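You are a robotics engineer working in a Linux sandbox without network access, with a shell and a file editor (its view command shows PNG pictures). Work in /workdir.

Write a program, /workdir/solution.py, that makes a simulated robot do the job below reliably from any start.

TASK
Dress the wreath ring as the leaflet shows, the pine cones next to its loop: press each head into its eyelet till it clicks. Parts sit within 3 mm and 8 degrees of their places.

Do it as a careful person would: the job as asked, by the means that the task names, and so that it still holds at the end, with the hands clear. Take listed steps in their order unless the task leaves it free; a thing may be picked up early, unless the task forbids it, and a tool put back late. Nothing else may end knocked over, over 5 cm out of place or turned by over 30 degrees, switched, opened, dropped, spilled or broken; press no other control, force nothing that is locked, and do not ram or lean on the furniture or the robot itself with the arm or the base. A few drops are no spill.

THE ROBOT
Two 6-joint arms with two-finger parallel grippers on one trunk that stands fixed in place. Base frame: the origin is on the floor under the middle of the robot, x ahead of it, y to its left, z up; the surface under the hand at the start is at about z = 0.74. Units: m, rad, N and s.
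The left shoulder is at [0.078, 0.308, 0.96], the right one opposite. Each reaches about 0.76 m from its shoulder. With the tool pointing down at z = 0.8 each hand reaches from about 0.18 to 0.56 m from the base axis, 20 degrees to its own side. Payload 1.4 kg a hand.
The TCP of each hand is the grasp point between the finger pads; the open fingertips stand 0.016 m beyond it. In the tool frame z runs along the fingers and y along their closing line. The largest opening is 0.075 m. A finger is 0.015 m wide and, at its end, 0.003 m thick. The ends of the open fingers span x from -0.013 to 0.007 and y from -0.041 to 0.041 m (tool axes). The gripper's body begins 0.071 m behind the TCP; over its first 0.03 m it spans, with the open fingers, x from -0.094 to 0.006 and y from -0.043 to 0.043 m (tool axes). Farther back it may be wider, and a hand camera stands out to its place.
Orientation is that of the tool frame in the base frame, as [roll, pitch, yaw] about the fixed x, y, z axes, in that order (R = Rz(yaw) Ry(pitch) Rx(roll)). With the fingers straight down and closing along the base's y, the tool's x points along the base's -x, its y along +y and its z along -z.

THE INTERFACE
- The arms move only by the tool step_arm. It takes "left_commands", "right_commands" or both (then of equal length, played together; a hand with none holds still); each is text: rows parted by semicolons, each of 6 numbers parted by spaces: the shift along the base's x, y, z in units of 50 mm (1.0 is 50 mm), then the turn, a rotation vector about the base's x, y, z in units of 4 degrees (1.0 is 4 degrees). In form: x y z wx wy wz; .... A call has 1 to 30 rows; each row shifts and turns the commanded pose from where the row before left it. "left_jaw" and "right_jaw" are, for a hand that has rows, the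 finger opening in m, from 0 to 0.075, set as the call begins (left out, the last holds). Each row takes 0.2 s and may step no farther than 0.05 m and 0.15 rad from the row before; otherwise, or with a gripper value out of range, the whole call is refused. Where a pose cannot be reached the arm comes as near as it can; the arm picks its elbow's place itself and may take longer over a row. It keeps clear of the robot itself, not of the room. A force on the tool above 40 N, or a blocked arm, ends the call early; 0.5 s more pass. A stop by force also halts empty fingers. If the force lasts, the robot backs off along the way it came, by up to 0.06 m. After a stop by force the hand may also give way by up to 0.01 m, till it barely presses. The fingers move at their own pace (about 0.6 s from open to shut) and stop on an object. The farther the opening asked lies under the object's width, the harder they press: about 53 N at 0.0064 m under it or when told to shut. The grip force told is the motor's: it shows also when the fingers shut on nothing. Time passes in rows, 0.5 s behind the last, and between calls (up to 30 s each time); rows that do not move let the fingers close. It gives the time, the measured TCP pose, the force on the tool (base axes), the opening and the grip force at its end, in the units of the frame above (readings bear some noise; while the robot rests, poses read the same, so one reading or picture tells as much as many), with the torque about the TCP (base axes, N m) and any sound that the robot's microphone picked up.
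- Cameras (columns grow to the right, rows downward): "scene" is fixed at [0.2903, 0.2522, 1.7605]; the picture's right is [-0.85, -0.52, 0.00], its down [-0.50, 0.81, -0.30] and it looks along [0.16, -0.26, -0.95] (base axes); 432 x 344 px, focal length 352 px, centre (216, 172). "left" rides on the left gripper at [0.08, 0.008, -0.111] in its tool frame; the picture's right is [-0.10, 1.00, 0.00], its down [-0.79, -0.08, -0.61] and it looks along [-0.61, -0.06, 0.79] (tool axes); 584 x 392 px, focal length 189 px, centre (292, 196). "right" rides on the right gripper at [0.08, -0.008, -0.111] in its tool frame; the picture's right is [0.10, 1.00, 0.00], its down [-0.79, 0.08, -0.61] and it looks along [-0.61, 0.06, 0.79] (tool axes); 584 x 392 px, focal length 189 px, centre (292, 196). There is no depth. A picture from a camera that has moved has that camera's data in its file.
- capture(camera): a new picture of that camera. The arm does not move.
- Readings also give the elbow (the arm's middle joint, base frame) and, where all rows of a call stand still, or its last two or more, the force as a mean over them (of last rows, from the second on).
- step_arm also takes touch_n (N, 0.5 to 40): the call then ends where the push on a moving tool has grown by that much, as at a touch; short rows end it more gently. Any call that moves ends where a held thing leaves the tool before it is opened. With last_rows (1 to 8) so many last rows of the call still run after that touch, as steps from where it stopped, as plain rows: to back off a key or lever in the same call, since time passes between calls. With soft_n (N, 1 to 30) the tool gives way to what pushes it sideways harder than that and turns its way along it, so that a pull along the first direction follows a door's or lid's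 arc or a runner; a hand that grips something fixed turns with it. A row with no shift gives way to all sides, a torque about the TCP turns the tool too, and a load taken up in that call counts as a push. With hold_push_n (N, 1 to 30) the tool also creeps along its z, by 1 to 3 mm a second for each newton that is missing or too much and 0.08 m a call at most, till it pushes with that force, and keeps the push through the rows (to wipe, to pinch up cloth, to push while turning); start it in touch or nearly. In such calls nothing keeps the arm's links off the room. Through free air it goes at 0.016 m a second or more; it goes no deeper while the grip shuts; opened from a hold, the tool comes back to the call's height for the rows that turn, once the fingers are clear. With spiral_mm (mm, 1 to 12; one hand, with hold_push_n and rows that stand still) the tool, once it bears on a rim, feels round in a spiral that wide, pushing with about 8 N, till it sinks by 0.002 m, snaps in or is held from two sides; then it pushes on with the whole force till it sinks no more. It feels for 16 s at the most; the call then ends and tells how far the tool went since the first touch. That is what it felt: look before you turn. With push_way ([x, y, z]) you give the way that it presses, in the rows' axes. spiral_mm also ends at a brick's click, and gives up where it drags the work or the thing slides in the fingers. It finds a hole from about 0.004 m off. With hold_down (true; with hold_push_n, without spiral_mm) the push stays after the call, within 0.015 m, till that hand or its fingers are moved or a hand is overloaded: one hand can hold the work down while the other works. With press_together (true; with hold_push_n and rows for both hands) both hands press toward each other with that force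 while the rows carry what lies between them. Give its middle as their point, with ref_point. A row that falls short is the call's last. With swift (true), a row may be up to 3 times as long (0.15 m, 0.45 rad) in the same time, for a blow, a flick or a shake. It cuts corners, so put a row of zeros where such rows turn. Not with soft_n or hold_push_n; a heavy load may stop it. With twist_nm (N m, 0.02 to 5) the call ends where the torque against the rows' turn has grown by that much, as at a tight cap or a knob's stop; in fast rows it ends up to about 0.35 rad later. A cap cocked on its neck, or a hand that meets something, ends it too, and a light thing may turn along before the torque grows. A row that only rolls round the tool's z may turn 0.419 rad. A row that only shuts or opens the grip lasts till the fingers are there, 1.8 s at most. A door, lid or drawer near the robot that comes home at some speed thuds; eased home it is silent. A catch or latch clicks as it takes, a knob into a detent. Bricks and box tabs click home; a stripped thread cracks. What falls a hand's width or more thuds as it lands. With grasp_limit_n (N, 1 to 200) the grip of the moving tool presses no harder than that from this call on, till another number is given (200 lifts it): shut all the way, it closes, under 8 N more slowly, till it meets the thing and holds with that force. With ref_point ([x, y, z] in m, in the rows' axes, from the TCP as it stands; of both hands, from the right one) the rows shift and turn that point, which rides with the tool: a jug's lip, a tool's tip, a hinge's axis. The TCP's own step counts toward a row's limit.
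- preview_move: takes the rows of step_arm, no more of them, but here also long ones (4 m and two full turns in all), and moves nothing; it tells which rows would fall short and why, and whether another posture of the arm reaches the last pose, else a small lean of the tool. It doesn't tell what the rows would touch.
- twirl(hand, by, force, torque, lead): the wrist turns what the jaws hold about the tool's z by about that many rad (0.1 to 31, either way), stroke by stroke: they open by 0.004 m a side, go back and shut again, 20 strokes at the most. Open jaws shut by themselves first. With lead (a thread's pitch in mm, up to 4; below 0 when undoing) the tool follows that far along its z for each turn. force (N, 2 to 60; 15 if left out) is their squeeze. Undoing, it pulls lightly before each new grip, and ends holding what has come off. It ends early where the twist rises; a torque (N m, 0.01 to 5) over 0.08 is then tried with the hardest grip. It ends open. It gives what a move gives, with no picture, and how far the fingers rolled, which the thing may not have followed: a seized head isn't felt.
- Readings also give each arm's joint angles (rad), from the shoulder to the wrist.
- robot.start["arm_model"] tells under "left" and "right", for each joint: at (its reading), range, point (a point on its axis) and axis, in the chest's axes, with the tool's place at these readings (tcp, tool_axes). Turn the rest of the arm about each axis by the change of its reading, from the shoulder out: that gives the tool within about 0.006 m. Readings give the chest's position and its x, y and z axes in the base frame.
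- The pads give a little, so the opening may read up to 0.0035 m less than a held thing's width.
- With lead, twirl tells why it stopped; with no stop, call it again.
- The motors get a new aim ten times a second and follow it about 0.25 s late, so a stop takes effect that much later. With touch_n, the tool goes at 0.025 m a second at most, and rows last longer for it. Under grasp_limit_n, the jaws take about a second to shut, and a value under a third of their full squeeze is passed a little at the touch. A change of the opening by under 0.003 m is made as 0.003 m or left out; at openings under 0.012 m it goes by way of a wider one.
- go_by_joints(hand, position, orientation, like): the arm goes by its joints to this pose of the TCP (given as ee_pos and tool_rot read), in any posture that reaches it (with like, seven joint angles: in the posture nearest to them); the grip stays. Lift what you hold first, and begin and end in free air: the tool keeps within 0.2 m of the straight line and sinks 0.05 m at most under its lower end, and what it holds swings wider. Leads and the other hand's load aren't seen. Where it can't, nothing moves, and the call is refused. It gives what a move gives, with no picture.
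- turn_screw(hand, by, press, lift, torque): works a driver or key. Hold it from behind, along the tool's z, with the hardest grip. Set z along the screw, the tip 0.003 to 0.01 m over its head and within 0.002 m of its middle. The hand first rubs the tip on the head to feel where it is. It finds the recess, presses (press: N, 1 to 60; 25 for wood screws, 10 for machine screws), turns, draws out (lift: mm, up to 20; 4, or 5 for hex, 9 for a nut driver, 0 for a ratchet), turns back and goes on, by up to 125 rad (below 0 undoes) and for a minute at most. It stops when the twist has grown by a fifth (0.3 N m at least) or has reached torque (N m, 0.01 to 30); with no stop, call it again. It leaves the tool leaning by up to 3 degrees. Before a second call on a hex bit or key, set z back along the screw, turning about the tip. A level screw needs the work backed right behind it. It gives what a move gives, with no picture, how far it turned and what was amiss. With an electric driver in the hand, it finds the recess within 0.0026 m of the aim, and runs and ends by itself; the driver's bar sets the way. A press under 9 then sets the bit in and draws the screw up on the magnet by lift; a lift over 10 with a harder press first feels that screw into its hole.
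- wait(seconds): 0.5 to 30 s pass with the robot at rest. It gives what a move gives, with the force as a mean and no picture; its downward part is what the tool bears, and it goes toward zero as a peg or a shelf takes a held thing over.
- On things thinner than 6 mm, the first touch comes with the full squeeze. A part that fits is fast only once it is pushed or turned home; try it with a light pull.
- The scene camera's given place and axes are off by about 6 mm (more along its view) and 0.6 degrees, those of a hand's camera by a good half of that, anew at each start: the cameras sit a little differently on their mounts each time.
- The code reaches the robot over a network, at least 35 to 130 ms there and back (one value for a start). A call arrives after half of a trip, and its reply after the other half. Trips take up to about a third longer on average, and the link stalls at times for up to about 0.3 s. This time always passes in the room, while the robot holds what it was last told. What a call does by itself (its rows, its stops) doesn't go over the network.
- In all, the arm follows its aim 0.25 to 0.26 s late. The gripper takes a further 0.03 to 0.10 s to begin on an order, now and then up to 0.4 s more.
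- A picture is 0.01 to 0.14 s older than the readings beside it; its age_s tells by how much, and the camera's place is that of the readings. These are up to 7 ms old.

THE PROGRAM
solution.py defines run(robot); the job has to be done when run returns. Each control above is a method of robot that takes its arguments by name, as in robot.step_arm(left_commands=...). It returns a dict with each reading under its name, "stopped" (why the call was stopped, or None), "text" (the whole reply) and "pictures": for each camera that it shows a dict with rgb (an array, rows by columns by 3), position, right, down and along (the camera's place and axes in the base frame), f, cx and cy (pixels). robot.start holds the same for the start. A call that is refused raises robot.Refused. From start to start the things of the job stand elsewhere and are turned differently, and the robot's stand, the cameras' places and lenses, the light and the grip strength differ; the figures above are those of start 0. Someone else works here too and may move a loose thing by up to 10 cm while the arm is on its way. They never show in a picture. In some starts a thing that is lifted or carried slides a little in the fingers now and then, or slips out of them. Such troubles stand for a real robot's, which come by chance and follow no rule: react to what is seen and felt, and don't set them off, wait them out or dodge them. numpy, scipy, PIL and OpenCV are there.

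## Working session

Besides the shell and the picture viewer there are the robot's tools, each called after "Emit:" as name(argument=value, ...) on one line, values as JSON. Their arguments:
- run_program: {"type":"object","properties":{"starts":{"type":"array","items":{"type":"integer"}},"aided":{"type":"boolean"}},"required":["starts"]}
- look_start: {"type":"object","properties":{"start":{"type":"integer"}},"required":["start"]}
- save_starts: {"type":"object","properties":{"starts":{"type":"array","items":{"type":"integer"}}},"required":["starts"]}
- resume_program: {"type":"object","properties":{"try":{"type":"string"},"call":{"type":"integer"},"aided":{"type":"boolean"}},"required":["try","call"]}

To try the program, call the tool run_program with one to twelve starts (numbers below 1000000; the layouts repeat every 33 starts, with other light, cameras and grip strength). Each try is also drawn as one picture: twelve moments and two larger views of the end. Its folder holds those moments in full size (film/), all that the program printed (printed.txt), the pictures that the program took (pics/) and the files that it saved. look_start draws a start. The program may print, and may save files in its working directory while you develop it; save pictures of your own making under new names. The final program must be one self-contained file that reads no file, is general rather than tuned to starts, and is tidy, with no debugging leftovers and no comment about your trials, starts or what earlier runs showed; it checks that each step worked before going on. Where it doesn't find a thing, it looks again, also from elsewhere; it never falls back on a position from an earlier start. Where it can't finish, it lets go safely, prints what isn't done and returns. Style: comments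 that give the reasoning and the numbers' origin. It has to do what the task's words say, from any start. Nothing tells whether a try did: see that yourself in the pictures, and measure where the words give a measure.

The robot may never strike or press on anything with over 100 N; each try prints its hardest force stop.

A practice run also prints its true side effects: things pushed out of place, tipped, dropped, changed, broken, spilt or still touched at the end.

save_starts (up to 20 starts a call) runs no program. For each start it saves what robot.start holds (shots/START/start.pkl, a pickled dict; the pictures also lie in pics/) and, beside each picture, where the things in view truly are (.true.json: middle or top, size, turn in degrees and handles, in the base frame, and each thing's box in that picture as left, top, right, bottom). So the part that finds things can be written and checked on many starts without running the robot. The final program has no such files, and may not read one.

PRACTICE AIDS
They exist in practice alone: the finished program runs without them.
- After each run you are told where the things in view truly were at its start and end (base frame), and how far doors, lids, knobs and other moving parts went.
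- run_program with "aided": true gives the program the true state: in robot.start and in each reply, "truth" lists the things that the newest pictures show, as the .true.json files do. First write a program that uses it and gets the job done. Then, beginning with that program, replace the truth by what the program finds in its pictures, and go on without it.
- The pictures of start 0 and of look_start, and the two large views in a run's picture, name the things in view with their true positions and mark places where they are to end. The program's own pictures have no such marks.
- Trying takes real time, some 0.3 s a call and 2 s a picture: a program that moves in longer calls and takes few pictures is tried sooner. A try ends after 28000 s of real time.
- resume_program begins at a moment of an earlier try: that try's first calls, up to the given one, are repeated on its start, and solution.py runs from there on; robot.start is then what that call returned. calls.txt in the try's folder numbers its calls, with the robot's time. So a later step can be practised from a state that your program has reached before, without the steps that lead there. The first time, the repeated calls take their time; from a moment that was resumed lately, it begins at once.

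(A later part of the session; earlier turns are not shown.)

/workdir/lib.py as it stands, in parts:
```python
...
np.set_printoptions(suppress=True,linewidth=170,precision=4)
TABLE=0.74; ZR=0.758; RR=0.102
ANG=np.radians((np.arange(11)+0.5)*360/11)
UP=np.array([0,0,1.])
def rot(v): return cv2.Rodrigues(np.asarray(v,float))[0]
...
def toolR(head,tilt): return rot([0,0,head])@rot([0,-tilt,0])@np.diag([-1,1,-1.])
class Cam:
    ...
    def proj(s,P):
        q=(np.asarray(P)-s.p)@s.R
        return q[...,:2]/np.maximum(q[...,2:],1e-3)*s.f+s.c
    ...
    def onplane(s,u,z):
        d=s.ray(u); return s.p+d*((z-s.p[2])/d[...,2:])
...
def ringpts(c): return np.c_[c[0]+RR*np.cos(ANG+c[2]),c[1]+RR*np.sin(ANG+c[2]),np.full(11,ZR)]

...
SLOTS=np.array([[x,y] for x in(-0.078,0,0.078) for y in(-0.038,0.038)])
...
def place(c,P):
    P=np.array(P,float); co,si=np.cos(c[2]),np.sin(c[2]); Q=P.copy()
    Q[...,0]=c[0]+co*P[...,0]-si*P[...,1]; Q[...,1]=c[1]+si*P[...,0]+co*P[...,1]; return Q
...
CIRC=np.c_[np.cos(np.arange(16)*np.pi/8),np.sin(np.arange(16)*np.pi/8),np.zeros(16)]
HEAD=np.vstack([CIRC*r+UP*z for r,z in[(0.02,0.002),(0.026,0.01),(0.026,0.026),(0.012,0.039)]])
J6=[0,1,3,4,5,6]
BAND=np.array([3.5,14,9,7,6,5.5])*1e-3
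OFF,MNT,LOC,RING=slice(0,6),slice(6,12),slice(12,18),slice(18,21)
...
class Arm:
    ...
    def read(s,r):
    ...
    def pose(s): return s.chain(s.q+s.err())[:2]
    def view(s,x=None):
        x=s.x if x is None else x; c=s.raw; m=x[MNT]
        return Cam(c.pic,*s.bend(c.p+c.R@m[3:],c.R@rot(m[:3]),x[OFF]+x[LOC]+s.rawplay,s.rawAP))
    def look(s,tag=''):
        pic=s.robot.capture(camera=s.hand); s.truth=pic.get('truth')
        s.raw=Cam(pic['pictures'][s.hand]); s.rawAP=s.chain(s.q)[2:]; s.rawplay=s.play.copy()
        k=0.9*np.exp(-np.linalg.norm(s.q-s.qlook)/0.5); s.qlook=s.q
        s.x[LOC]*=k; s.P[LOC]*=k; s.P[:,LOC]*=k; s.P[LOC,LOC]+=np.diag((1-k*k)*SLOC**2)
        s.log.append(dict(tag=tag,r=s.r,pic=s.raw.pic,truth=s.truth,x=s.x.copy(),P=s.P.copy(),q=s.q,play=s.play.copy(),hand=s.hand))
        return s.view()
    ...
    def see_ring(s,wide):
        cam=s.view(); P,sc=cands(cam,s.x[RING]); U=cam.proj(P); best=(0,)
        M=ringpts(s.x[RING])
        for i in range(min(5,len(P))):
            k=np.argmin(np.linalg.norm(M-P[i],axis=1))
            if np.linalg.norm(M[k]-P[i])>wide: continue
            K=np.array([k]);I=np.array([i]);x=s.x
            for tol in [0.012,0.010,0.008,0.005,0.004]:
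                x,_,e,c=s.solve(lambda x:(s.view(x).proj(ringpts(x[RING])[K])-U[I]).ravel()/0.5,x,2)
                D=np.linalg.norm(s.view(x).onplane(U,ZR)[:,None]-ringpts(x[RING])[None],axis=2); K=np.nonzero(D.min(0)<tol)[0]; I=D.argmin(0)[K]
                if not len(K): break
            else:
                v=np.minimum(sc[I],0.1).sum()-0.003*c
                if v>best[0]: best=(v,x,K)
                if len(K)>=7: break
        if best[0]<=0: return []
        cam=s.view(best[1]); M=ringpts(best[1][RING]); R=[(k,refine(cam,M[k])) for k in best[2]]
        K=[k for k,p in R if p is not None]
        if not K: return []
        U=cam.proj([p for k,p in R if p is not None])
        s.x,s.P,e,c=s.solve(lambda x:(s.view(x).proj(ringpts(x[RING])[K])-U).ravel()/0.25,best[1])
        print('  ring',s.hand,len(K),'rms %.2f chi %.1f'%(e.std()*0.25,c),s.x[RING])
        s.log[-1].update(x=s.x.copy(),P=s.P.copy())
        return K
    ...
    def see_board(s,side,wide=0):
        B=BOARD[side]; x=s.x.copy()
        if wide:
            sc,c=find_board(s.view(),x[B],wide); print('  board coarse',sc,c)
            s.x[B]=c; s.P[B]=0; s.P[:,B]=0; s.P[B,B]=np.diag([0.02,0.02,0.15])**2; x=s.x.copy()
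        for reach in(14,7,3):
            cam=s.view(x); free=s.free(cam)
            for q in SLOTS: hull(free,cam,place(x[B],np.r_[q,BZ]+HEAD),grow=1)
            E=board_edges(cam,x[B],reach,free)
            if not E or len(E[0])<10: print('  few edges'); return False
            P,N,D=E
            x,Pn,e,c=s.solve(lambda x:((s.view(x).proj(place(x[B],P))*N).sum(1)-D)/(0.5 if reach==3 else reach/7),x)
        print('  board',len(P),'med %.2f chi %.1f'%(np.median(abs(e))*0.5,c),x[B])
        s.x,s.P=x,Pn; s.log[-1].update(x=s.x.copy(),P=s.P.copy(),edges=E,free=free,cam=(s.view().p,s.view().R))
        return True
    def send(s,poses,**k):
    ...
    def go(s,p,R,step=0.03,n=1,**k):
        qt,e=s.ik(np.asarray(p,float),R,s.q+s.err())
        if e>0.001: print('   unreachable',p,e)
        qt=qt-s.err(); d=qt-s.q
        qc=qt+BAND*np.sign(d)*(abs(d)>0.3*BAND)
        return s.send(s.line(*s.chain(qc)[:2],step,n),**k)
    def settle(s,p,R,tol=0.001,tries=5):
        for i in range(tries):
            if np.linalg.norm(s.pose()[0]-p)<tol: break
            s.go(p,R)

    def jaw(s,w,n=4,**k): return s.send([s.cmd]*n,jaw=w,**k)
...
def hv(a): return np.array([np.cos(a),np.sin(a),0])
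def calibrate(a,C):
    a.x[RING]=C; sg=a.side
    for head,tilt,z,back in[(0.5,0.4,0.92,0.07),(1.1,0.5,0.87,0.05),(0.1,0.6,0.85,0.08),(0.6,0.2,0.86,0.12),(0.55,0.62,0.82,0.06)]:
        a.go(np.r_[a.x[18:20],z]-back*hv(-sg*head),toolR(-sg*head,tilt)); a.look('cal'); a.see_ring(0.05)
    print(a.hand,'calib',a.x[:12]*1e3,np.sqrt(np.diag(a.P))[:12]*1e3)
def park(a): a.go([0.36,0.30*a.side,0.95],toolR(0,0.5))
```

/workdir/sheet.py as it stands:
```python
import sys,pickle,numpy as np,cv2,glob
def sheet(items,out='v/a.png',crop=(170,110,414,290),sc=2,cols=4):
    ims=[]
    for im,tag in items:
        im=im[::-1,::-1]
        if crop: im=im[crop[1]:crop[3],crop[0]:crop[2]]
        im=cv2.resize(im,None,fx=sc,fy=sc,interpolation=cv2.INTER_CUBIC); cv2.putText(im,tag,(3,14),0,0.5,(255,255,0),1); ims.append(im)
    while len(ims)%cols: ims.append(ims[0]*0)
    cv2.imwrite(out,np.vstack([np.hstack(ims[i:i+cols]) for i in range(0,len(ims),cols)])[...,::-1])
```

Emit:
run_program(starts=[1], aided=true)

```text
start 1: the program ran to its end; ended at 139 s after 128 calls; force stops 0; side effects: none; picture: runs/008_start1/film.png
truly, at the start (base frame, m): wreath ring middle [0.537, -0.007, 0.753], turned -92.0 degrees; cream rose middle [0.545, 0.262, 0.766], turned 21.0 degrees; teal succulent middle [0.467, 0.337, 0.765], turned -90.0 degrees; red berry cluster middle [0.38, -0.281, 0.766], turned 147.0 degrees; cream rose middle [0.409, -0.211, 0.766], turned 110.0 degrees; teal succulent middle [0.453, -0.311, 0.765], turned -139.0 degrees; pine cone middle [0.467, 0.261, 0.77], turned -53.0 degrees; pine cone middle [0.554, -0.27, 0.77], turned -102.0 degrees; teal succulent middle [0.623, 0.262, 0.765], turned 95.0 degrees; cream rose middle [0.481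, -0.241, 0.766], turned -176.0 degrees; red berry cluster middle [0.623, 0.338, 0.766], turned 58.0 degrees; teal succulent middle [0.545, 0.338, 0.765], turned -16.0 degrees; drilled board middle [0.467, -0.276, 0.749], turned -112.0 degrees; small leaf ring middle [0.488, 0.487, 0.751], turned -44.0 degrees; medium petal ring middle [0.49, 0.624, 0.754], turned 25.0 degrees; square post middle [0.514, -0.482, 0.751], turned -90.0 degrees
truly, at the end (base frame, m): wreath ring middle [0.537, -0.007, 0.753], turned -92.0 degrees; cream rose middle [0.555, 0.26, 0.78], turned 21.0 degrees; red berry cluster middle [0.38, -0.281, 0.766], turned 147.0 degrees; cream rose middle [0.409, -0.211, 0.766], turned 110.0 degrees; teal succulent middle [0.453, -0.311, 0.765], turned -139.0 degrees; pine cone middle [0.479, 0.26, 0.784], turned -52.0 degrees; pine cone middle [0.554, -0.27, 0.77], turned -102.0 degrees; teal succulent middle [0.621, 0.262, 0.765], turned 95.0 degrees; cream rose middle [0.481, -0.241, 0.766], turned -176.0 degrees; red berry cluster middle [0.622, 0.338, 0.766], turned 58.0 degrees; teal succulent middle [0.543, 0.337, 0.765], turned -16.0 degrees; drilled board middle [0.543, 0.299, 0.749], turned -90.0 degrees; large petal ring middle [0.642, 0.53, 0.753], turned 2.0 degrees; drilled board middle [0.467, -0.276, 0.749], turned -112.0 degrees; small leaf ring middle [0.488, 0.487, 0.751], turned -44.0 degrees; square post middle [0.514, -0.482, 0.751], turned -90.0 degrees
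  ring right 9 rms 0.21 chi 4.4 [ 0.5146 -0.0067 -0.0808]
  ring right 11 rms 0.15 chi 4.4 [ 0.5092 -0.0006 -0.0127]
  ring right 11 rms 0.12 chi 9.9 [ 0.511  -0.0022 -0.039 ]
  ring right 6 rms 0.06 chi 2.4 [ 0.5106 -0.0024 -0.0419]
  ring right 9 rms 0.07 chi 2.0 [ 0.5102 -0.0025 -0.0405]
right calib [  0.1733  -1.2631  10.2142  39.3636 -19.2019 -45.3279   4.1936  -0.8996  -1.384    1.2939   0.2137  -5.4304] [7.9545 6.9502 9.2154 4.1598 3.1721 7.1347 2.474  3.4191 3.6688 0.9386 0.9463 0.9087]
  ring left 11 rms 0.13 chi 5.6 [ 0.5131  0.     -0.0679]
  ring left 10 rms 0.05 chi 2.4 [ 0.5137  0.0044 -0.0229]
  ring left 11 rms 0.08 chi 7.8 [ 0.5107  0.003  -0.0314]
  ring left 8 rms 0.18 chi 7.6 [ 0.5107  0.0027 -0.0271]
  ring left 8 rms 0.08 chi 3.0 [ 0.5098  0.0026 -0.0288]
left calib [  0.5801   2.2959   7.111   60.168   48.0432 -11.0418   1.3552   0.9261   1.3453  -1.7934  -0.3218  -0.5685] [7.9581 6.9182 9.2157 4.2492 3.355  7.1408 2.6304 3.5042 3.7152 0.9435 0.916  1.0037]
  board coarse 1.138142 [0.536 0.312 0.   ]
  few edges
  few edges
  board 17 med 0.10 chi 4.3 [0.5309 0.3085 0.0123]
pine cone [-1.7193 -0.5333 -2.2277]
  board 17 med 0.12 chi 0.7 [0.5308 0.3082 0.0118]
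width 0.0395 55.2
  board 17 med 0.05 chi 0.2 [0.5308 0.3081 0.0117]
width 0.0395 [([0.467, 0.26, 0.81], 0)] [0.4456 0.2696 0.8205]
back [ 9.771  -0.245  10.7469]
  board 19 med 0.07 chi 1.9 [0.5307 0.3085 0.0145]
  board 18 med 0.14 chi 2.8 [0.5309 0.3086 0.014 ]
teal succulent [-2.322  -0.9454 -2.6318]
  board 18 med 0.06 chi 0.4 [0.531  0.3086 0.0134]
width 0.0476 54.4
  board 17 med 0.09 chi 0.7 [0.5309 0.3086 0.0133]
width 0.0476 [([0.468, 0.336, 0.806], 0)] [0.4462 0.3432 0.8216]
back [14.079   2.822  13.6596]
  few edges
  few edges
cream rose [-1.4909 -0.9551 -1.8788]
  few edges
width 0.0469 55.2
  few edges
width 0.0469 [([0.544, 0.261, 0.805], 1)] [0.5249 0.2709 0.8202]
back [ 8.1234 -0.1502 11.9085]
  few edges
  few edges
red berry cluster [1.8789 1.3235 0.5316]
  few edges
width 0.0465 54.6
  few edges
width 0.0465 [([0.62, 0.336, 0.801], 2)] [0.6012 0.347  0.8189]
back [-0.2176  0.6623  0.0159]
```

```bash
cd /workdir; grep -v ring runs/008_start1/printed.txt | head -24; python3 -c "
from sheet import *
L,R=pickle.load(open('runs/008_start1/log.pkl','rb'))
a=[l for l in L if l['tag'] in('open','shut','show')];it=[]
for i in range(4): it+=[(l['pic']['rgb'],l['tag']) for l in a[3*i:3*i+3]]+[(R[5+i]['pic']['rgb'],'side')]
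sheet(it,sc=2.2,crop=(200,150,384,290))
"
```

```text
right calib [  0.1733  -1.2631  10.2142  39.3636 -19.2019 -45.3279   4.1936  -0.8996  -1.384    1.2939   0.2137  -5.4304] [7.9545 6.9502 9.2154 4.1598 3.1721 7.1347 2.474  3.4191 3.6688 0.9386 0.9463 0.9087]
left calib [  0.5801   2.2959   7.111   60.168   48.0432 -11.0418   1.3552   0.9261   1.3453  -1.7934  -0.3218  -0.5685] [7.9581 6.9182 9.2157 4.2492 3.355  7.1408 2.6304 3.5042 3.7152 0.9435 0.916  1.0037]
  board coarse 1.138142 [0.536 0.312 0.   ]
  few edges
  few edges
  board 17 med 0.10 chi 4.3 [0.5309 0.3085 0.0123]
pine cone [-1.7193 -0.5333 -2.2277]
  board 17 med 0.12 chi 0.7 [0.5308 0.3082 0.0118]
width 0.0395 55.2
  board 17 med 0.05 chi 0.2 [0.5308 0.3081 0.0117]
width 0.0395 [([0.467, 0.26, 0.81], 0)] [0.4456 0.2696 0.8205]
back [ 9.771  -0.245  10.7469]
  board 19 med 0.07 chi 1.9 [0.5307 0.3085 0.0145]
  board 18 med 0.14 chi 2.8 [0.5309 0.3086 0.014 ]
teal succulent [-2.322  -0.9454 -2.6318]
  board 18 med 0.06 chi 0.4 [0.531  0.3086 0.0134]
width 0.0476 54.4
  board 17 med 0.09 chi 0.7 [0.5309 0.3086 0.0133]
width 0.0476 [([0.468, 0.336, 0.806], 0)] [0.4462 0.3432 0.8216]
back [14.079   2.822  13.6596]
  few edges
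  few edges
cream rose [-1.4909 -0.9551 -1.8788]
  few edges
```

View /workdir/v/a.png

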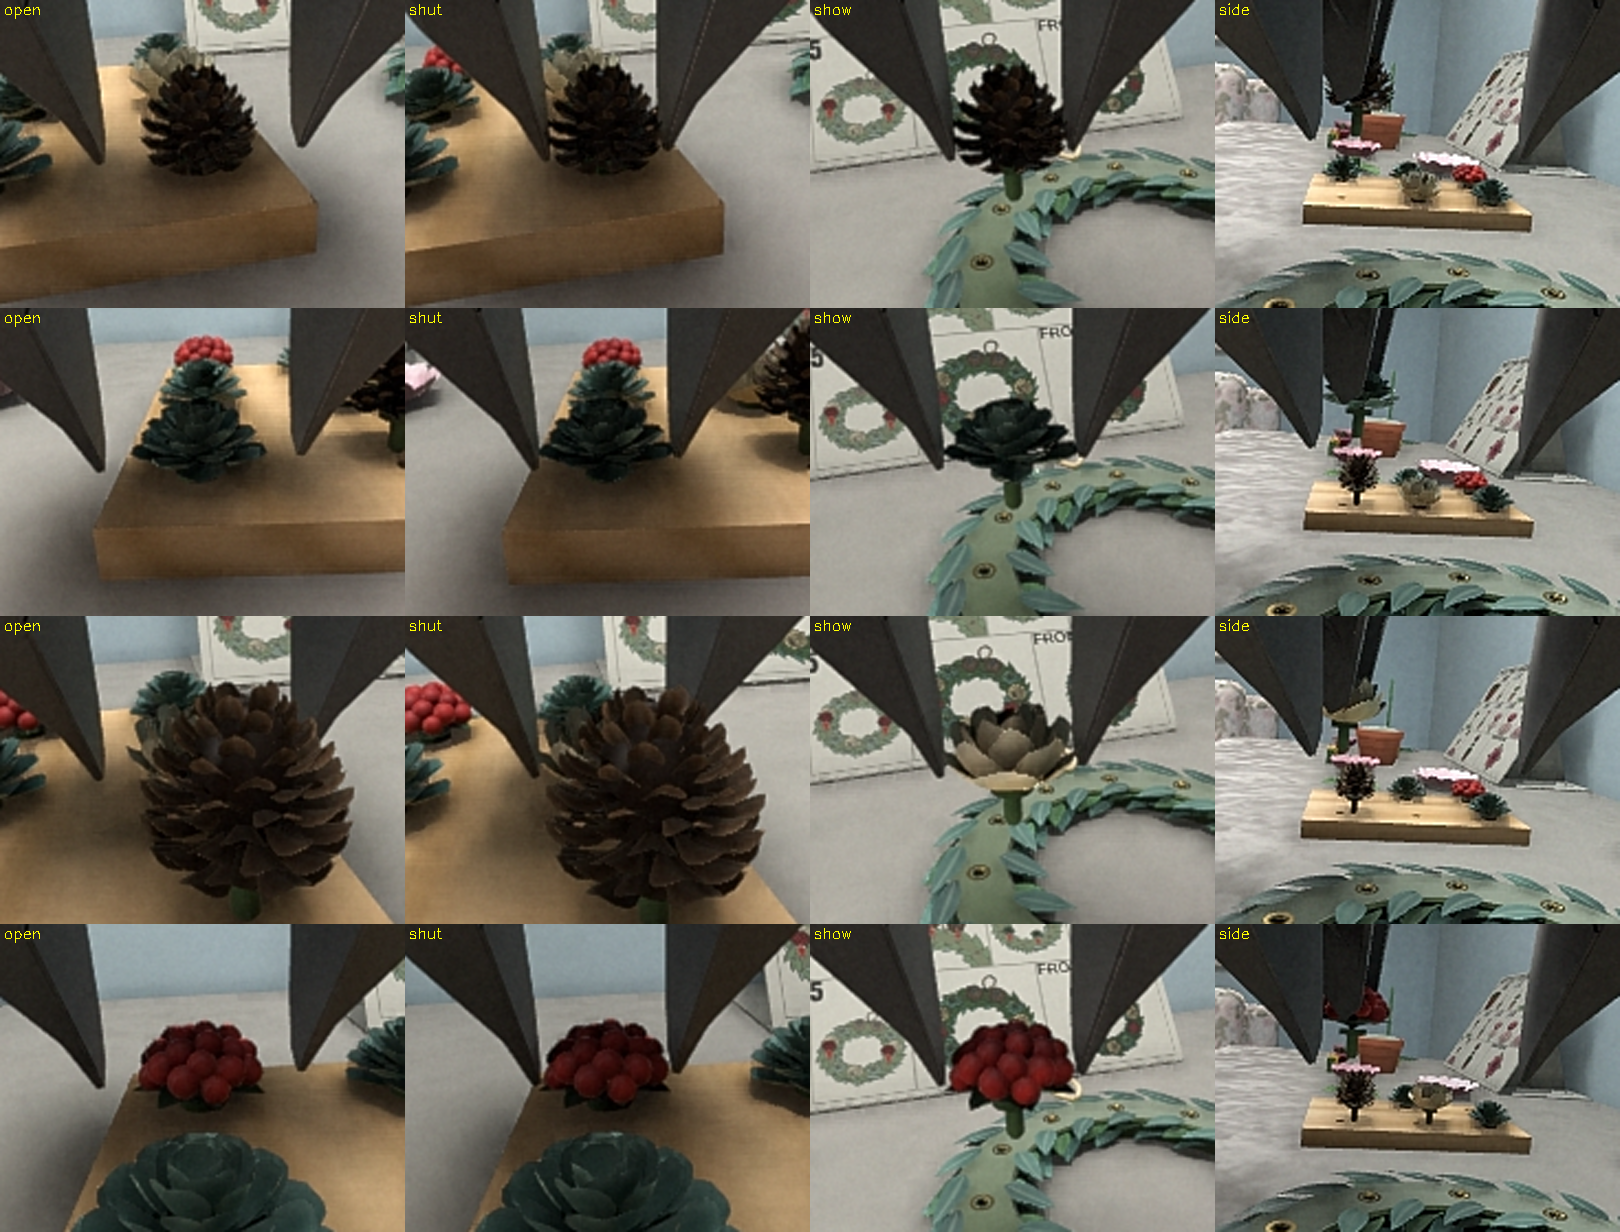

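```bash
cd /workdir; python3 -c "
from sheet import *
L,R=pickle.load(open('runs/008_start1/log.pkl','rb'))
it=[(l['pic']['rgb'],l['tag']) for l in L if l['tag'] in('lifted','show')]
sheet(it,sc=7,crop=(268,208,318,258),cols=4)
a=cv2.imread('v/a.png')
b=cv2.resize(R[8]['pic']['rgb'][::-1,::-1][170:260,230:360],None,fx=7,fy=7,interpolation=cv2.INTER_CUBIC)[...,::-1]
c=cv2.imread('runs/008_start1/film/'+sorted(__import__('os').listdir('runs/008_start1/film'))[-1])
W=np.zeros((630,1400,3),np.uint8);W[:,:910]=b;W[:344,940:940+432]=c[:344,:432]
cv2.imwrite('v/a.png',np.vstack([a,W]))
"
```

```text
(no output)
```

View /workdir/v/a.png

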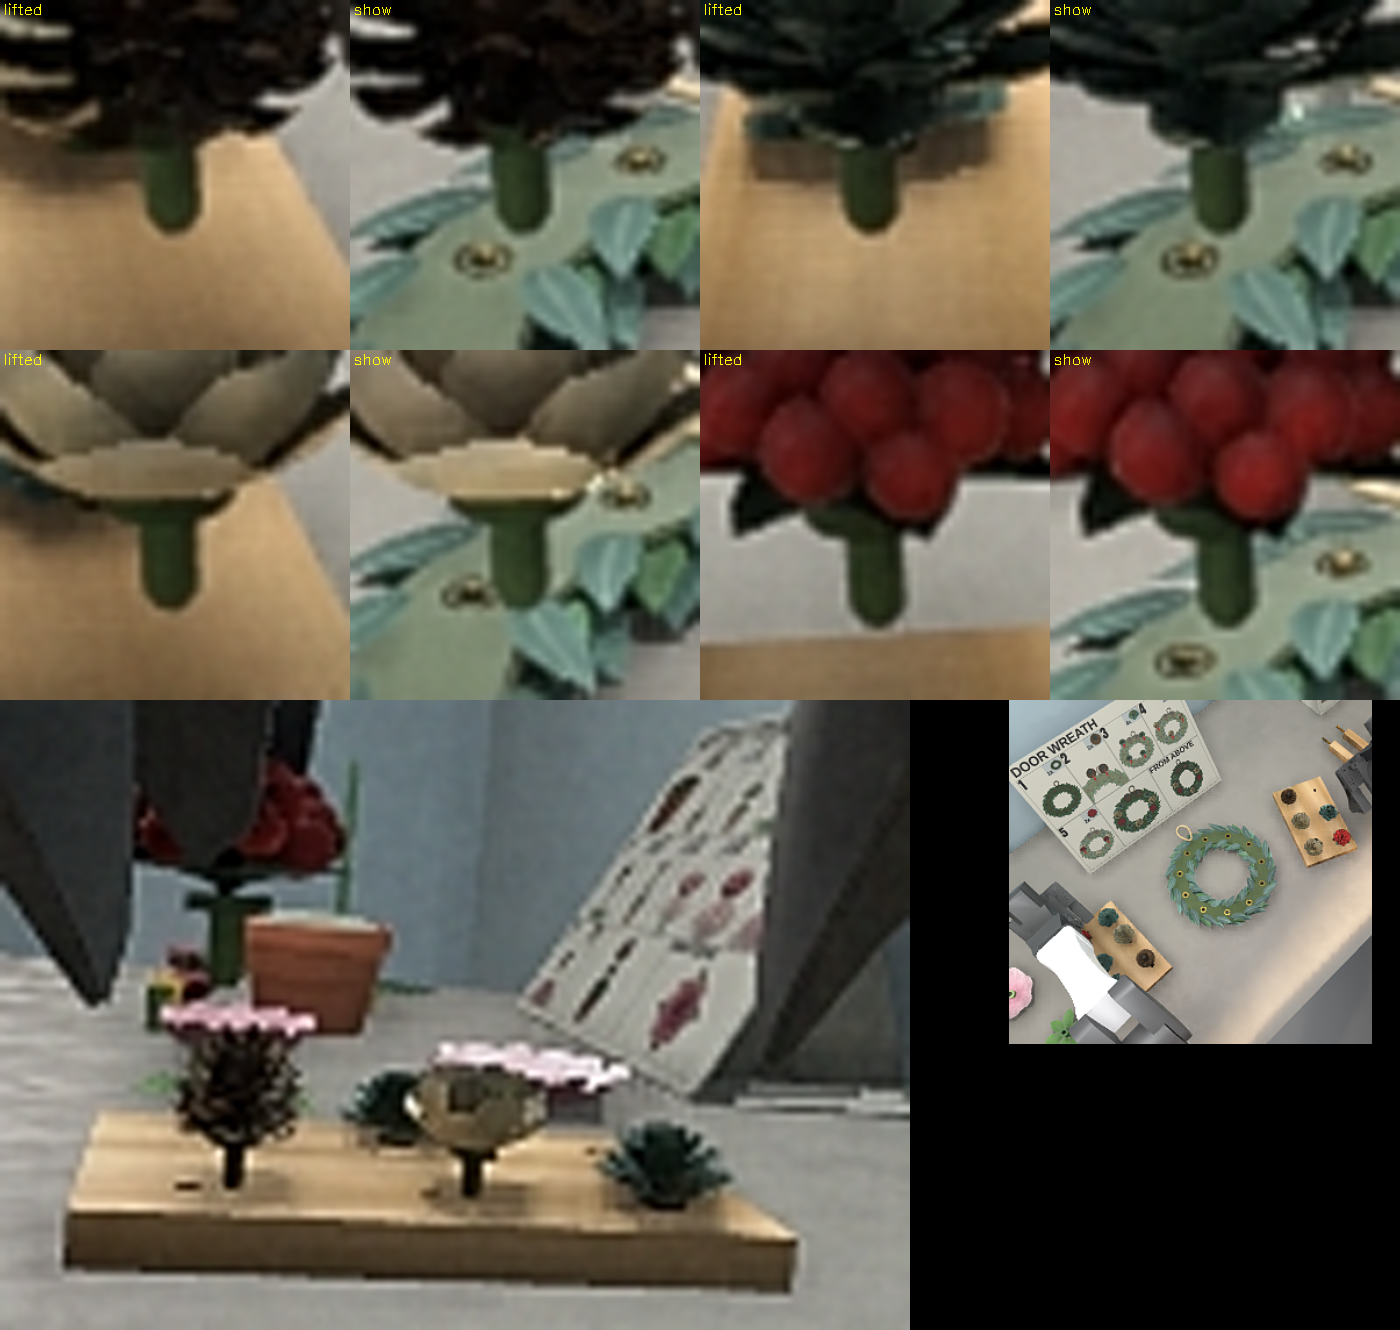

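```bash
cd /workdir; python3 - <<'E'
s=open('lib.py').read()
s=s.replace("J6=[0,1,3,4,5,6]",'''def stem_outline(cam,tip,axis):
    e=np.cross(axis,tip-cam.p); e/=np.linalg.norm(e); f=np.cross(axis,e)
    c=CIRC[:,:1]*e+CIRC[:,1:2]*f
    pts=cam.proj(np.vstack([tip+0.0022*c,tip+0.0032*c+0.001*axis,tip+0.0032*c+0.02*axis]))
    h=cv2.convexHull(pts.astype(np.float32))[:,0].astype(float); h=np.vstack([h,h[:1]])
    d=np.r_[0,np.cumsum(np.linalg.norm(np.diff(h,axis=0),axis=1))]; t=np.arange(0,d[-1],1.0)
    at=lambda t:np.c_[np.interp(t%d[-1],d,h[:,0]),np.interp(t%d[-1],d,h[:,1])]
    B=at(t); N=(at(t+0.7)-at(t-0.7))[:,::-1]*[1,-1]; N/=np.linalg.norm(N,axis=1,keepdims=True); N*=np.sign(((B-B.mean(0))*N).sum(1))[:,None]
    u=cam.proj(tip); up=cam.proj(tip+0.006*axis)-u; keep=(B-u)@up<up@up
    return B[keep]-u,N[keep],up/np.linalg.norm(up)
def find_stem(cam,tip,axis,reach=12):
    B,N,up=stem_outline(cam,tip,axis); im=np.sqrt(cam.rgb.astype(np.float32)+2)
    def get(U,off):
        G=(U[:,None]+B+off*N).astype(np.float32); return cv2.remap(im,G[...,0],G[...,1],cv2.INTER_LINEAR)
    grid=lambda r,s:np.stack(np.meshgrid(*[np.arange(-r,r+s/2,s)]*2),-1).reshape(-1,2)
    U=cam.proj(tip)+grid(reach,0.5)
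    i1,i2,o=get(U,-1.3),get(U,-3),get(U,1.5); c=(i1+i2).mean(1,keepdims=True)/2
    dist=lambda x:np.linalg.norm(x-c,axis=2)/np.linalg.norm(c,axis=2)
    foot=N@up<-0.5; w=np.where(foot,1/foot.sum(),2/(~foot).sum())/3
    g=c[:,0]; green=np.minimum(np.log(g[:,1]/g[:,0])/0.12,np.log(g[:,1]/g[:,2])/0.2)
    sc=(np.minimum(dist(o),0.35)@w-1.0*(dist(i1)+dist(i2))@w)/0.35+np.clip(green,-1,1)-1
    k=sc.argmax(); U=U[k]+grid(1.2,0.1)
    e=np.linalg.norm(get(U,0.7)-get(U,-0.7),axis=2)**0.7@w
    return U[e.argmax()],sc[k]
J6=[0,1,3,4,5,6]''')
open('lib.py','w').write(s)
E
cat > solution.py <<'E'
import sys; sys.path.insert(0,'/workdir')
from lib import *
def run(robot):
    L,R=Arm(robot,'left'),Arm(robot,'right')
    T=robot.start['truth']; t=[t for t in T if t['name']=='wreath ring'][0]
    C=np.r_[np.array(t['centre'][:2])-[0.02,0],np.radians(t['yaw']+90)]
    park(L);park(R); calibrate(L,C)
    L.go([0.45,0.1,0.9],toolR(-0.5,0.6))
    L.go([0.5,0.28,0.92],toolR(0,0.35)); L.look('board'); L.x[21:24]=[0.52,0.28,0]; L.see_board(1,0.15)
    for name,slot,k,F in [('pine cone',0,0,15),('teal succulent',1,2,15),('cream rose',2,4,25),('red berry cluster',5,6,25)]:
        def aim():
            p=place(L.x[21:24],np.r_[SLOTS[slot],0.781]); hd=np.arctan2(p[1]-0.3,p[0]-0.06)
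            return p-0.008*hv(hd),toolR(hd,0.61)
        p,Rt=aim()
        L.go(p+0.08*UP,Rt,jaw=0.068);L.look('high');L.see_board(1); p,Rt=aim(); L.go(p+0.03*UP,Rt);L.look('over');L.see_board(1); p,Rt=aim()
        L.go(p,Rt,n=3); L.settle(p,Rt,0.003,1)
        L.jaw(0.0); L.look('shut');L.see_board(1); pg,Rg=L.pose(); cg=L.view(); tip0=place(L.x[21:24],np.r_[SLOTS[slot],0.744])
        L.go(pg+0.04*UP,Rt,n=4); L.look('lifted')
        u,sc=find_stem(Cam(L.raw.pic,cg.p,cg.R),tip0,UP); tipw=cg.onplane(u,0.744); print(name,'stem',u,sc,(tipw-tip0)*1e3)
        tip=Rg.T@(tipw-pg)
        L.go(pg+0.08*UP,Rt)
        def aim(h):
            e=ringpts(L.x[RING])[k]; hd=np.arctan2(e[1]-0.3,e[0]-0.06); Rt=toolR(hd,0.61)
            return e+h*UP-Rt@tip,Rt
        def rel():
            p,Rr=L.pose(); e=ringpts(L.x[RING])[k]; hd=np.arctan2(e[1]-0.3,e[0]-0.06)
            return (rot([0,0,-hd])@(p+Rr@tip-e)*1e3).round(1)
        L.go(*aim(0.07)); L.look('high'); L.see_ring(0.02)
        L.go(*aim(0.015),n=3); L.look('hover'); L.see_ring(0.02); print('   ',find_stem(Cam(L.raw.pic,cg.p,cg.R),tipw,UP),rel())
        L.go(*aim(0.004),n=2); print('   ',rel()); L.settle(*aim(0.004),0.002,2); L.look('low'); print('   ',rel())
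        r=L.send([L.cmd]*4,hold_push_n=F,spiral_mm=5,push_way=[0,0,-1]); print('    pushed',rel(),L.force,r['time'],L.width,[a for a in r if not a.startswith(('left','right','chest'))])
        L.look('pushed'); print([(u['centre'],u['tilt'],u['foot_top_z']) for u in L.truth if u['name']==name and abs(u['centre'][1])<0.17],[u['centre'] for u in L.truth if u['name']=='wreath ring'])
        L.jaw(0.062); p,Rr=L.pose(); L.go(p+0.08*UP,Rr,n=3); L.look('after')
    pickle.dump((L.log,R.log),open('log.pkl','wb'))
E
sed -i "s/^        print('  ring',s.hand/        if V: print('  ring',s.hand/; s/^        print('  board',len/        if V: print('  board',len/; s/^TABLE=0.74/V=0; TABLE=0.74/" lib.py
```

```text
(no output)
```

Emit:
run_program(starts=[1], aided=true)

```text
start 1: the program ran to its end; ended at 159 s after 109 calls; force stops 3, the hardest at 40 N; side effects: wr ring is still touched; picture: runs/009_start1/film.png
truly, at the start (base frame, m): wreath ring middle [0.537, -0.007, 0.753], turned -92.0 degrees; cream rose middle [0.545, 0.262, 0.766], turned 21.0 degrees; teal succulent middle [0.467, 0.337, 0.765], turned -90.0 degrees; red berry cluster middle [0.38, -0.281, 0.766], turned 147.0 degrees; cream rose middle [0.409, -0.211, 0.766], turned 110.0 degrees; teal succulent middle [0.453, -0.311, 0.765], turned -139.0 degrees; pine cone middle [0.467, 0.261, 0.77], turned -53.0 degrees; pine cone middle [0.554, -0.27, 0.77], turned -102.0 degrees; teal succulent middle [0.623, 0.262, 0.765], turned 95.0 degrees; cream rose middle [0.481, -0.241, 0.766], turned -176.0 degrees; red berry cluster middle [0.623, 0.338, 0.766], turned 58.0 degrees; teal succulent middle [0.545, 0.338, 0.765], turned -16.0 degrees; drilled board middle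 [0.467, -0.276, 0.749], turned -112.0 degrees; small leaf ring middle [0.488, 0.487, 0.751], turned -44.0 degrees; medium petal ring middle [0.49, 0.624, 0.754], turned 25.0 degrees; square post middle [0.514, -0.482, 0.751], turned -90.0 degrees
truly, at the end (base frame, m): wreath ring middle [0.504, 0.012, 0.764], turned -103.0 degrees; cream rose middle [0.585, 0.254, 0.766], turned 24.0 degrees; teal succulent middle [0.503, 0.325, 0.765], turned -86.0 degrees; red berry cluster middle [0.38, -0.281, 0.766], turned 147.0 degrees; cream rose middle [0.409, -0.211, 0.766], turned 110.0 degrees; teal succulent middle [0.453, -0.311, 0.765], turned -139.0 degrees; pine cone middle [0.593, 0.022, 0.773], turned -82.0 degrees; pine cone middle [0.554, -0.27, 0.77], turned -102.0 degrees; teal succulent middle [0.664, 0.257, 0.765], turned 97.0 degrees; cream rose middle [0.481, -0.241, 0.766], turned -176.0 degrees; red berry cluster middle [0.659, 0.333, 0.766], turned 61.0 degrees; teal succulent middle [0.58, 0.328, 0.765], turned -12.0 degrees; drilled board middle [0.467, -0.276, 0.749], turned -112.0 degrees; square post middle [0.514, -0.482, 0.751], turned -90.0 degrees; square post middle [0.514, -0.54, 0.751], turned -90.0 degrees; drilled board middle [0.584, 0.291, 0.749], turned -87.0 degrees
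76  8.948   0.    ]
   ! None ['stops so far: 2, the hardest at 40 N']
   ! None ['stops so far: 2, the hardest at 40 N']
   ! None ['stops so far: 2, the hardest at 40 N']
    (array([295.1448, 156.4828]), np.float64(-0.42048166224378203)) [-5.  -0.2  8.6]
   ! None ['stops so far: 2, the hardest at 40 N']
    [-4.7  0.2 -2.5]
   ! None ['stops so far: 2, the hardest at 40 N']
   ! None ['stops so far: 2, the hardest at 40 N']
    [-1.2 -0.6  2.4]
   ! stopped in row 4 (left hand): the force on the tool passed its limit at 40 N (the readings are from after the stop); the commanded pose is now the measured one ['the left tool went since the first touch: [-0.0147, 0.008, -0.0155]', 'stops so far: 3, the hardest at 40 N', 'stopped in row 4 (left hand): the force on the tool passed its limit at 40 N (the readings are from after the stop); the commanded pose is now the measured one']
    pushed [ -9.7  -1.9 -33.5] [-0.4 -0.1 -0.6] 108.7 0.0 ['stopped', 'text', 'time', 'the left tool went since the first touch', 'stops so far', 'stopped in row 4 (left hand)', 'truth', 'pictures']
[] [[0.544, -0.01, 0.753]]
   ! None ['stops so far: 3, the hardest at 40 N']
   ! None ['stops so far: 3, the hardest at 40 N']
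   ! None ['stops so far: 3, the hardest at 40 N']
  few edges
   ! None ['stops so far: 3, the hardest at 40 N']
  few edges
   ! None ['stops so far: 3, the hardest at 40 N']
   ! None ['stops so far: 3, the hardest at 40 N']
   ! None ['stops so far: 3, the hardest at 40 N']
  few edges
   ! None ['stops so far: 3, the hardest at 40 N']
red berry cluster stem [298.3173 148.0526] -1.5543794486494291 [-3.8007  6.3855  0.    ]
   ! None ['stops so far: 3, the hardest at 40 N']
   ! None ['stops so far: 3, the hardest at 40 N']
   ! None ['stops so far: 3, the hardest at 40 N']
    (array([290.0173, 154.3526]), np.float64(-0.4772245762918992)) [-4.3 -0.9 10.1]
   ! None ['stops so far: 3, the hardest at 40 N']
    [-6.5 -0.8 -0.7]
   ! None ['stops so far: 3, the hardest at 40 N']
   ! None ['stops so far: 3, the hardest at 40 N']
    [-0.6 -0.5  1.9]
   ! None ['the left tool went since the first touch: [0.0013, 0.0096, -0.0043]', 'stops so far: 3, the hardest at 40 N']
    pushed [  5.6   4.4 -27.1] [0.1 0.  7.4] 151.1 0.0 ['stopped', 'text', 'time', 'the left tool went since the first touch', 'stops so far', 'truth', 'pictures']
[] [[0.544, -0.011, 0.753]]
   ! None ['stops so far: 3, the hardest at 40 N']
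   ! None ['stops so far: 3, the hardest at 40 N']
```

```bash
cd /workdir; python3 -c "
from sheet import *
L,R=pickle.load(open('runs/009_start1/log.pkl','rb'))
sheet([(l['pic']['rgb'],l['tag']) for l in L if l['tag'] in('hover','low','pushed','after')],sc=2.6,crop=(222,190,362,290))
"
```

```text
(no output)
```

View /workdir/v/a.png

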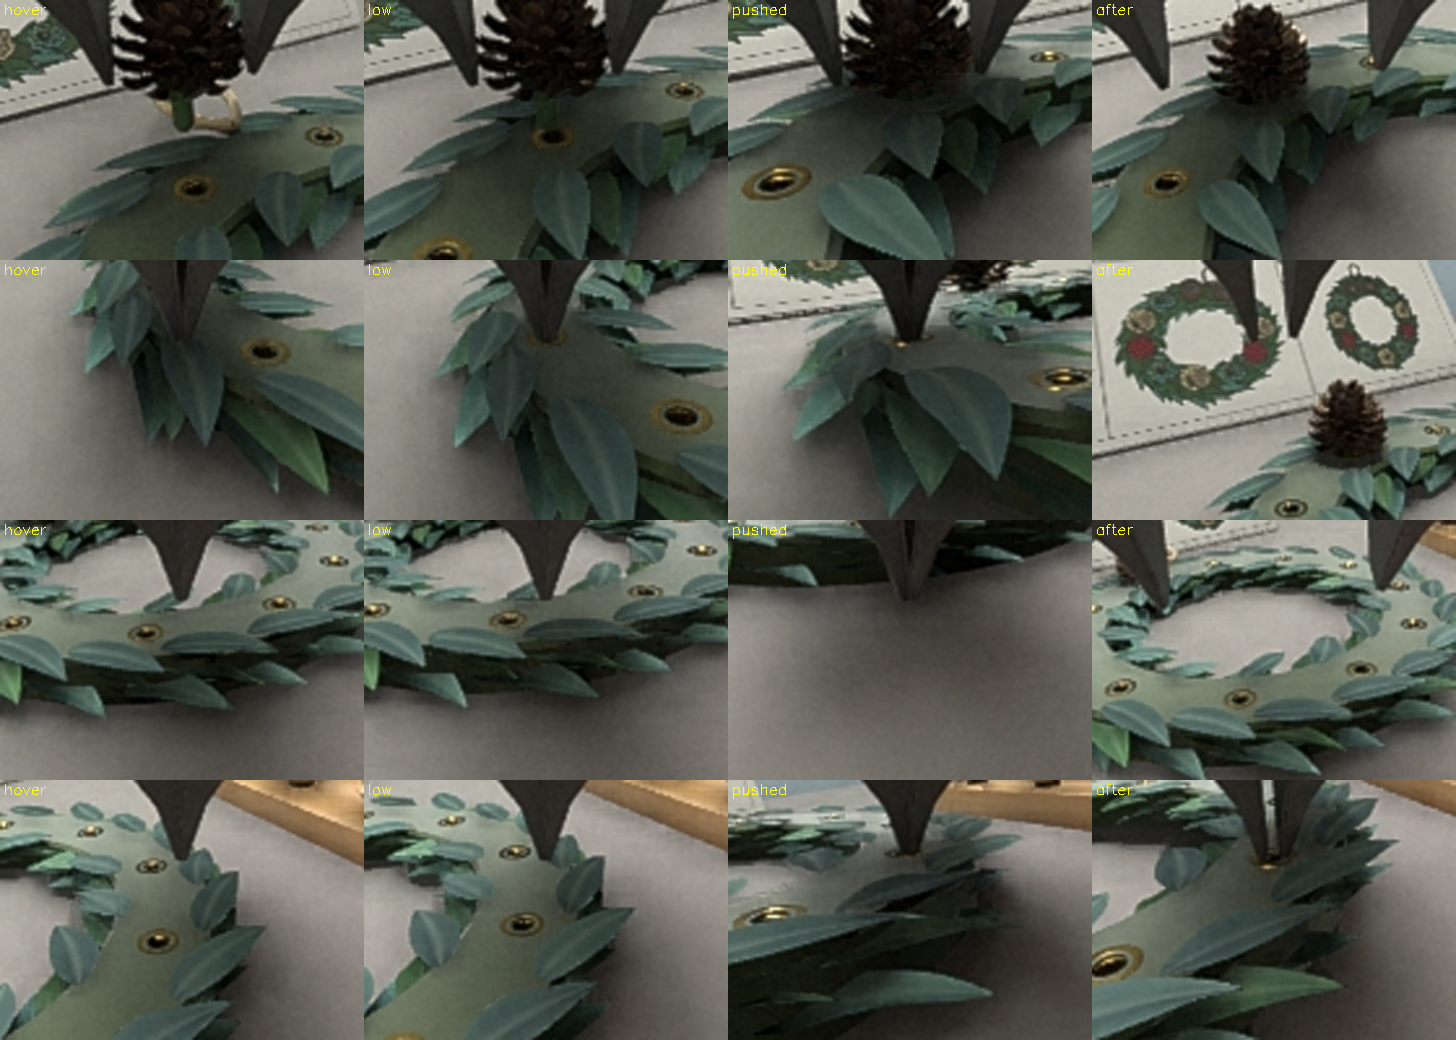

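```bash
cd /workdir; grep -v "None \['stops so" runs/009_start1/printed.txt | head -32 | cut -c1-420;  python3 -c "
import pickle
L,R=pickle.load(open('runs/009_start1/log.pkl','rb'))
for l in L: print(l['tag'],l['r']['time'],[t['centre'] for t in l['truth'] if t['name']=='drilled board' and t['centre'][1]>0],end='|')
"
```

```text
left calib [  0.3651   4.639    5.8861  59.5105  48.0148 -11.3144   1.5036   0.448    0.9867  -1.7594   0.3112  -0.7687] [7.9622 6.8712 9.166  4.2142 3.3306 7.0909 2.6131 3.4969 3.7096 0.9386 0.9007 0.9871]
  board coarse 1.0643284 [0.536 0.312 0.   ]
pine cone stem [290.7189 152.71  ] 0.11841482676999293 [ 2.633  -1.2649  0.    ]
    (array([290.7189, 152.21  ]), np.float64(0.7843376607412385)) [ 3.4  1.8 20.3]
    [-0.6  1.   3. ]
    [-0.6  1.2  2.8]
   ! None ['the left tool went since the first touch: [0.0009, -0.0013, -0.0017]']
    pushed [  6.3  -2.1 -17. ] [2.7 0.8 9.3] 51.9 0.0395 ['stopped', 'text', 'time', 'the left tool went since the first touch', 'truth', 'pictures']
[([0.623, 0.018, 0.771], 4, [0.743, 0.799])] [[0.54, -0.008, 0.753]]
  few edges
teal succulent stem [291.5001 172.1524] -0.6050171164017191 [1.8634 9.9294 0.    ]
   ! stopped in row 3 (left hand): the force on the tool passed its limit at 40 N (the readings are from after the stop); the commanded pose is now the measured one ['stops so far: 1, the hardest at 40 N', 'stopped in row 3 (left hand): the force on the tool passed its limit at 40 N (the readings are from after the stop); the commanded pose is now the measured one']
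    (array([303.4001, 161.3524]), np.float64(0.10848332944488703)) [-33.7  -3.7  -2.7]
    [-3.2 -2.3 -0.6]
    [-1.8  0.9  1.4]
   ! stopped in row 4 (left hand): it sank and bears again, or is held from two sides; the commanded pose is now the measured one ['the left tool went since the first touch: [0.0087, -0.0048, -0.0028]', 'stops so far: 1, the hardest at 40 N', 'stopped in row 4 (left hand): it sank and bears again, or is held from two sides; the commanded pose is now the measured one']
    pushed [18.5  0.9 -3.3] [ 0.4  0.1 -0.3] 83.0 0.0 ['stopped', 'text', 'time', 'the left tool went since the first touch', 'stops so far', 'stopped in row 4 (left hand)', 'truth', 'pictures']
[] [[0.54, -0.008, 0.753]]
   ! stopped in row 1 (left hand): the force on the tool passed its limit at 40 N (the readings are from after the stop); the commanded pose is now the measured one ['stops so far: 2, the hardest at 40 N', 'stopped in row 1 (left hand): the force on the tool passed its limit at 40 N (the readings are from after the stop); the commanded pose is now the measured one']
  few edges
  few edges
  few edges
cream rose stem [304.9448 163.7828] -1.013165906322972 [23.4076  8.948   0.    ]
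    (array([295.1448, 156.4828]), np.float64(-0.42048166224378203)) [-5.  -0.2  8.6]
    [-4.7  0.2 -2.5]
    [-1.2 -0.6  2.4]
   ! stopped in row 4 (left hand): the force on the tool passed its limit at 40 N (the readings are from after the stop); the commanded pose is now the measured one ['the left tool went since the first touch: [-0.0147, 0.008, -0.0155]', 'stops so far: 3, the hardest at 40 N', 'stopped in row 4 (left hand): the force on the tool passed its limit at 40 N (the readings are from after the stop); the commanded pose is now
    pushed [ -9.7  -1.9 -33.5] [-0.4 -0.1 -0.6] 108.7 0.0 ['stopped', 'text', 'time', 'the left tool went since the first touch', 'stops so far', 'stopped in row 4 (left hand)', 'truth', 'pictures']
[] [[0.544, -0.01, 0.753]]
  few edges
  few edges
  few edges
cal 5.9 [[0.545, 0.3, 0.749]]|cal 7.9 [[0.545, 0.3, 0.749]]|cal 10.6 [[0.545, 0.3, 0.749]]|cal 12.6 [[0.545, 0.3, 0.749]]|cal 14.3 [[0.545, 0.3, 0.749]]|board 18.1 [[0.545, 0.3, 0.749]]|high 19.5 [[0.545, 0.3, 0.749]]|over 20.7 [[0.545, 0.3, 0.749]]|shut 24.6 [[0.545, 0.3, 0.749]]|lifted 26.1 [[0.545, 0.3, 0.749]]|high 29.7 [[0.545, 0.3, 0.749]]|hover 31.4 [[0.545, 0.3, 0.749]]|low 32.8 [[0.545, 0.3, 0.749]]|pushed 51.9 [[0.545, 0.3, 0.749]]|after 54.7 [[0.545, 0.3, 0.749]]|high 57.8 [[0.545, 0.3, 0.749]]|over 59.1 [[0.545, 0.3, 0.749]]|shut 62.9 [[0.584, 0.291, 0.749]]|lifted 64.3 [[0.584, 0.291, 0.749]]|high 67.7 [[0.584, 0.291, 0.749]]|hover 69.1 [[0.584, 0.291, 0.749]]|low 71.9 [[0.584, 0.291, 0.749]]|pushed 83.0 [[0.584, 0.291, 0.749]]|after 85.3 [[0.584, 0.291, 0.749]]|high 87.1 [[0.584, 0.291, 0.749]]|over 88.3 [[0.584, 0.291, 0.749]]|shut 92.0 [[0.584, 0.291, 0.749]]|lifted 93.5 [[0.584, 0.291, 0.749]]|high 97.0 [[0.584, 0.291, 0.749]]|hover 98.4 [[0.584, 0.291, 0.749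]]|low 101.3 [[0.584, 0.291, 0.749]]|pushed 108.7 [[0.584, 0.291, 0.749]]|after 111.7 [[0.584, 0.291, 0.749]]|high 114.7 [[0.584, 0.291, 0.749]]|over 115.7 [[0.584, 0.291, 0.749]]|shut 119.5 [[0.584, 0.291, 0.749]]|lifted 121.1 [[0.584, 0.291, 0.749]]|high 125.7 [[0.584, 0.291, 0.749]]|hover 127.2 [[0.584, 0.291, 0.749]]|low 130.1 [[0.584, 0.291, 0.749]]|pushed 151.1 [[0.584, 0.291, 0.749]]|after 159.3 [[0.584, 0.291, 0.749]]|
```

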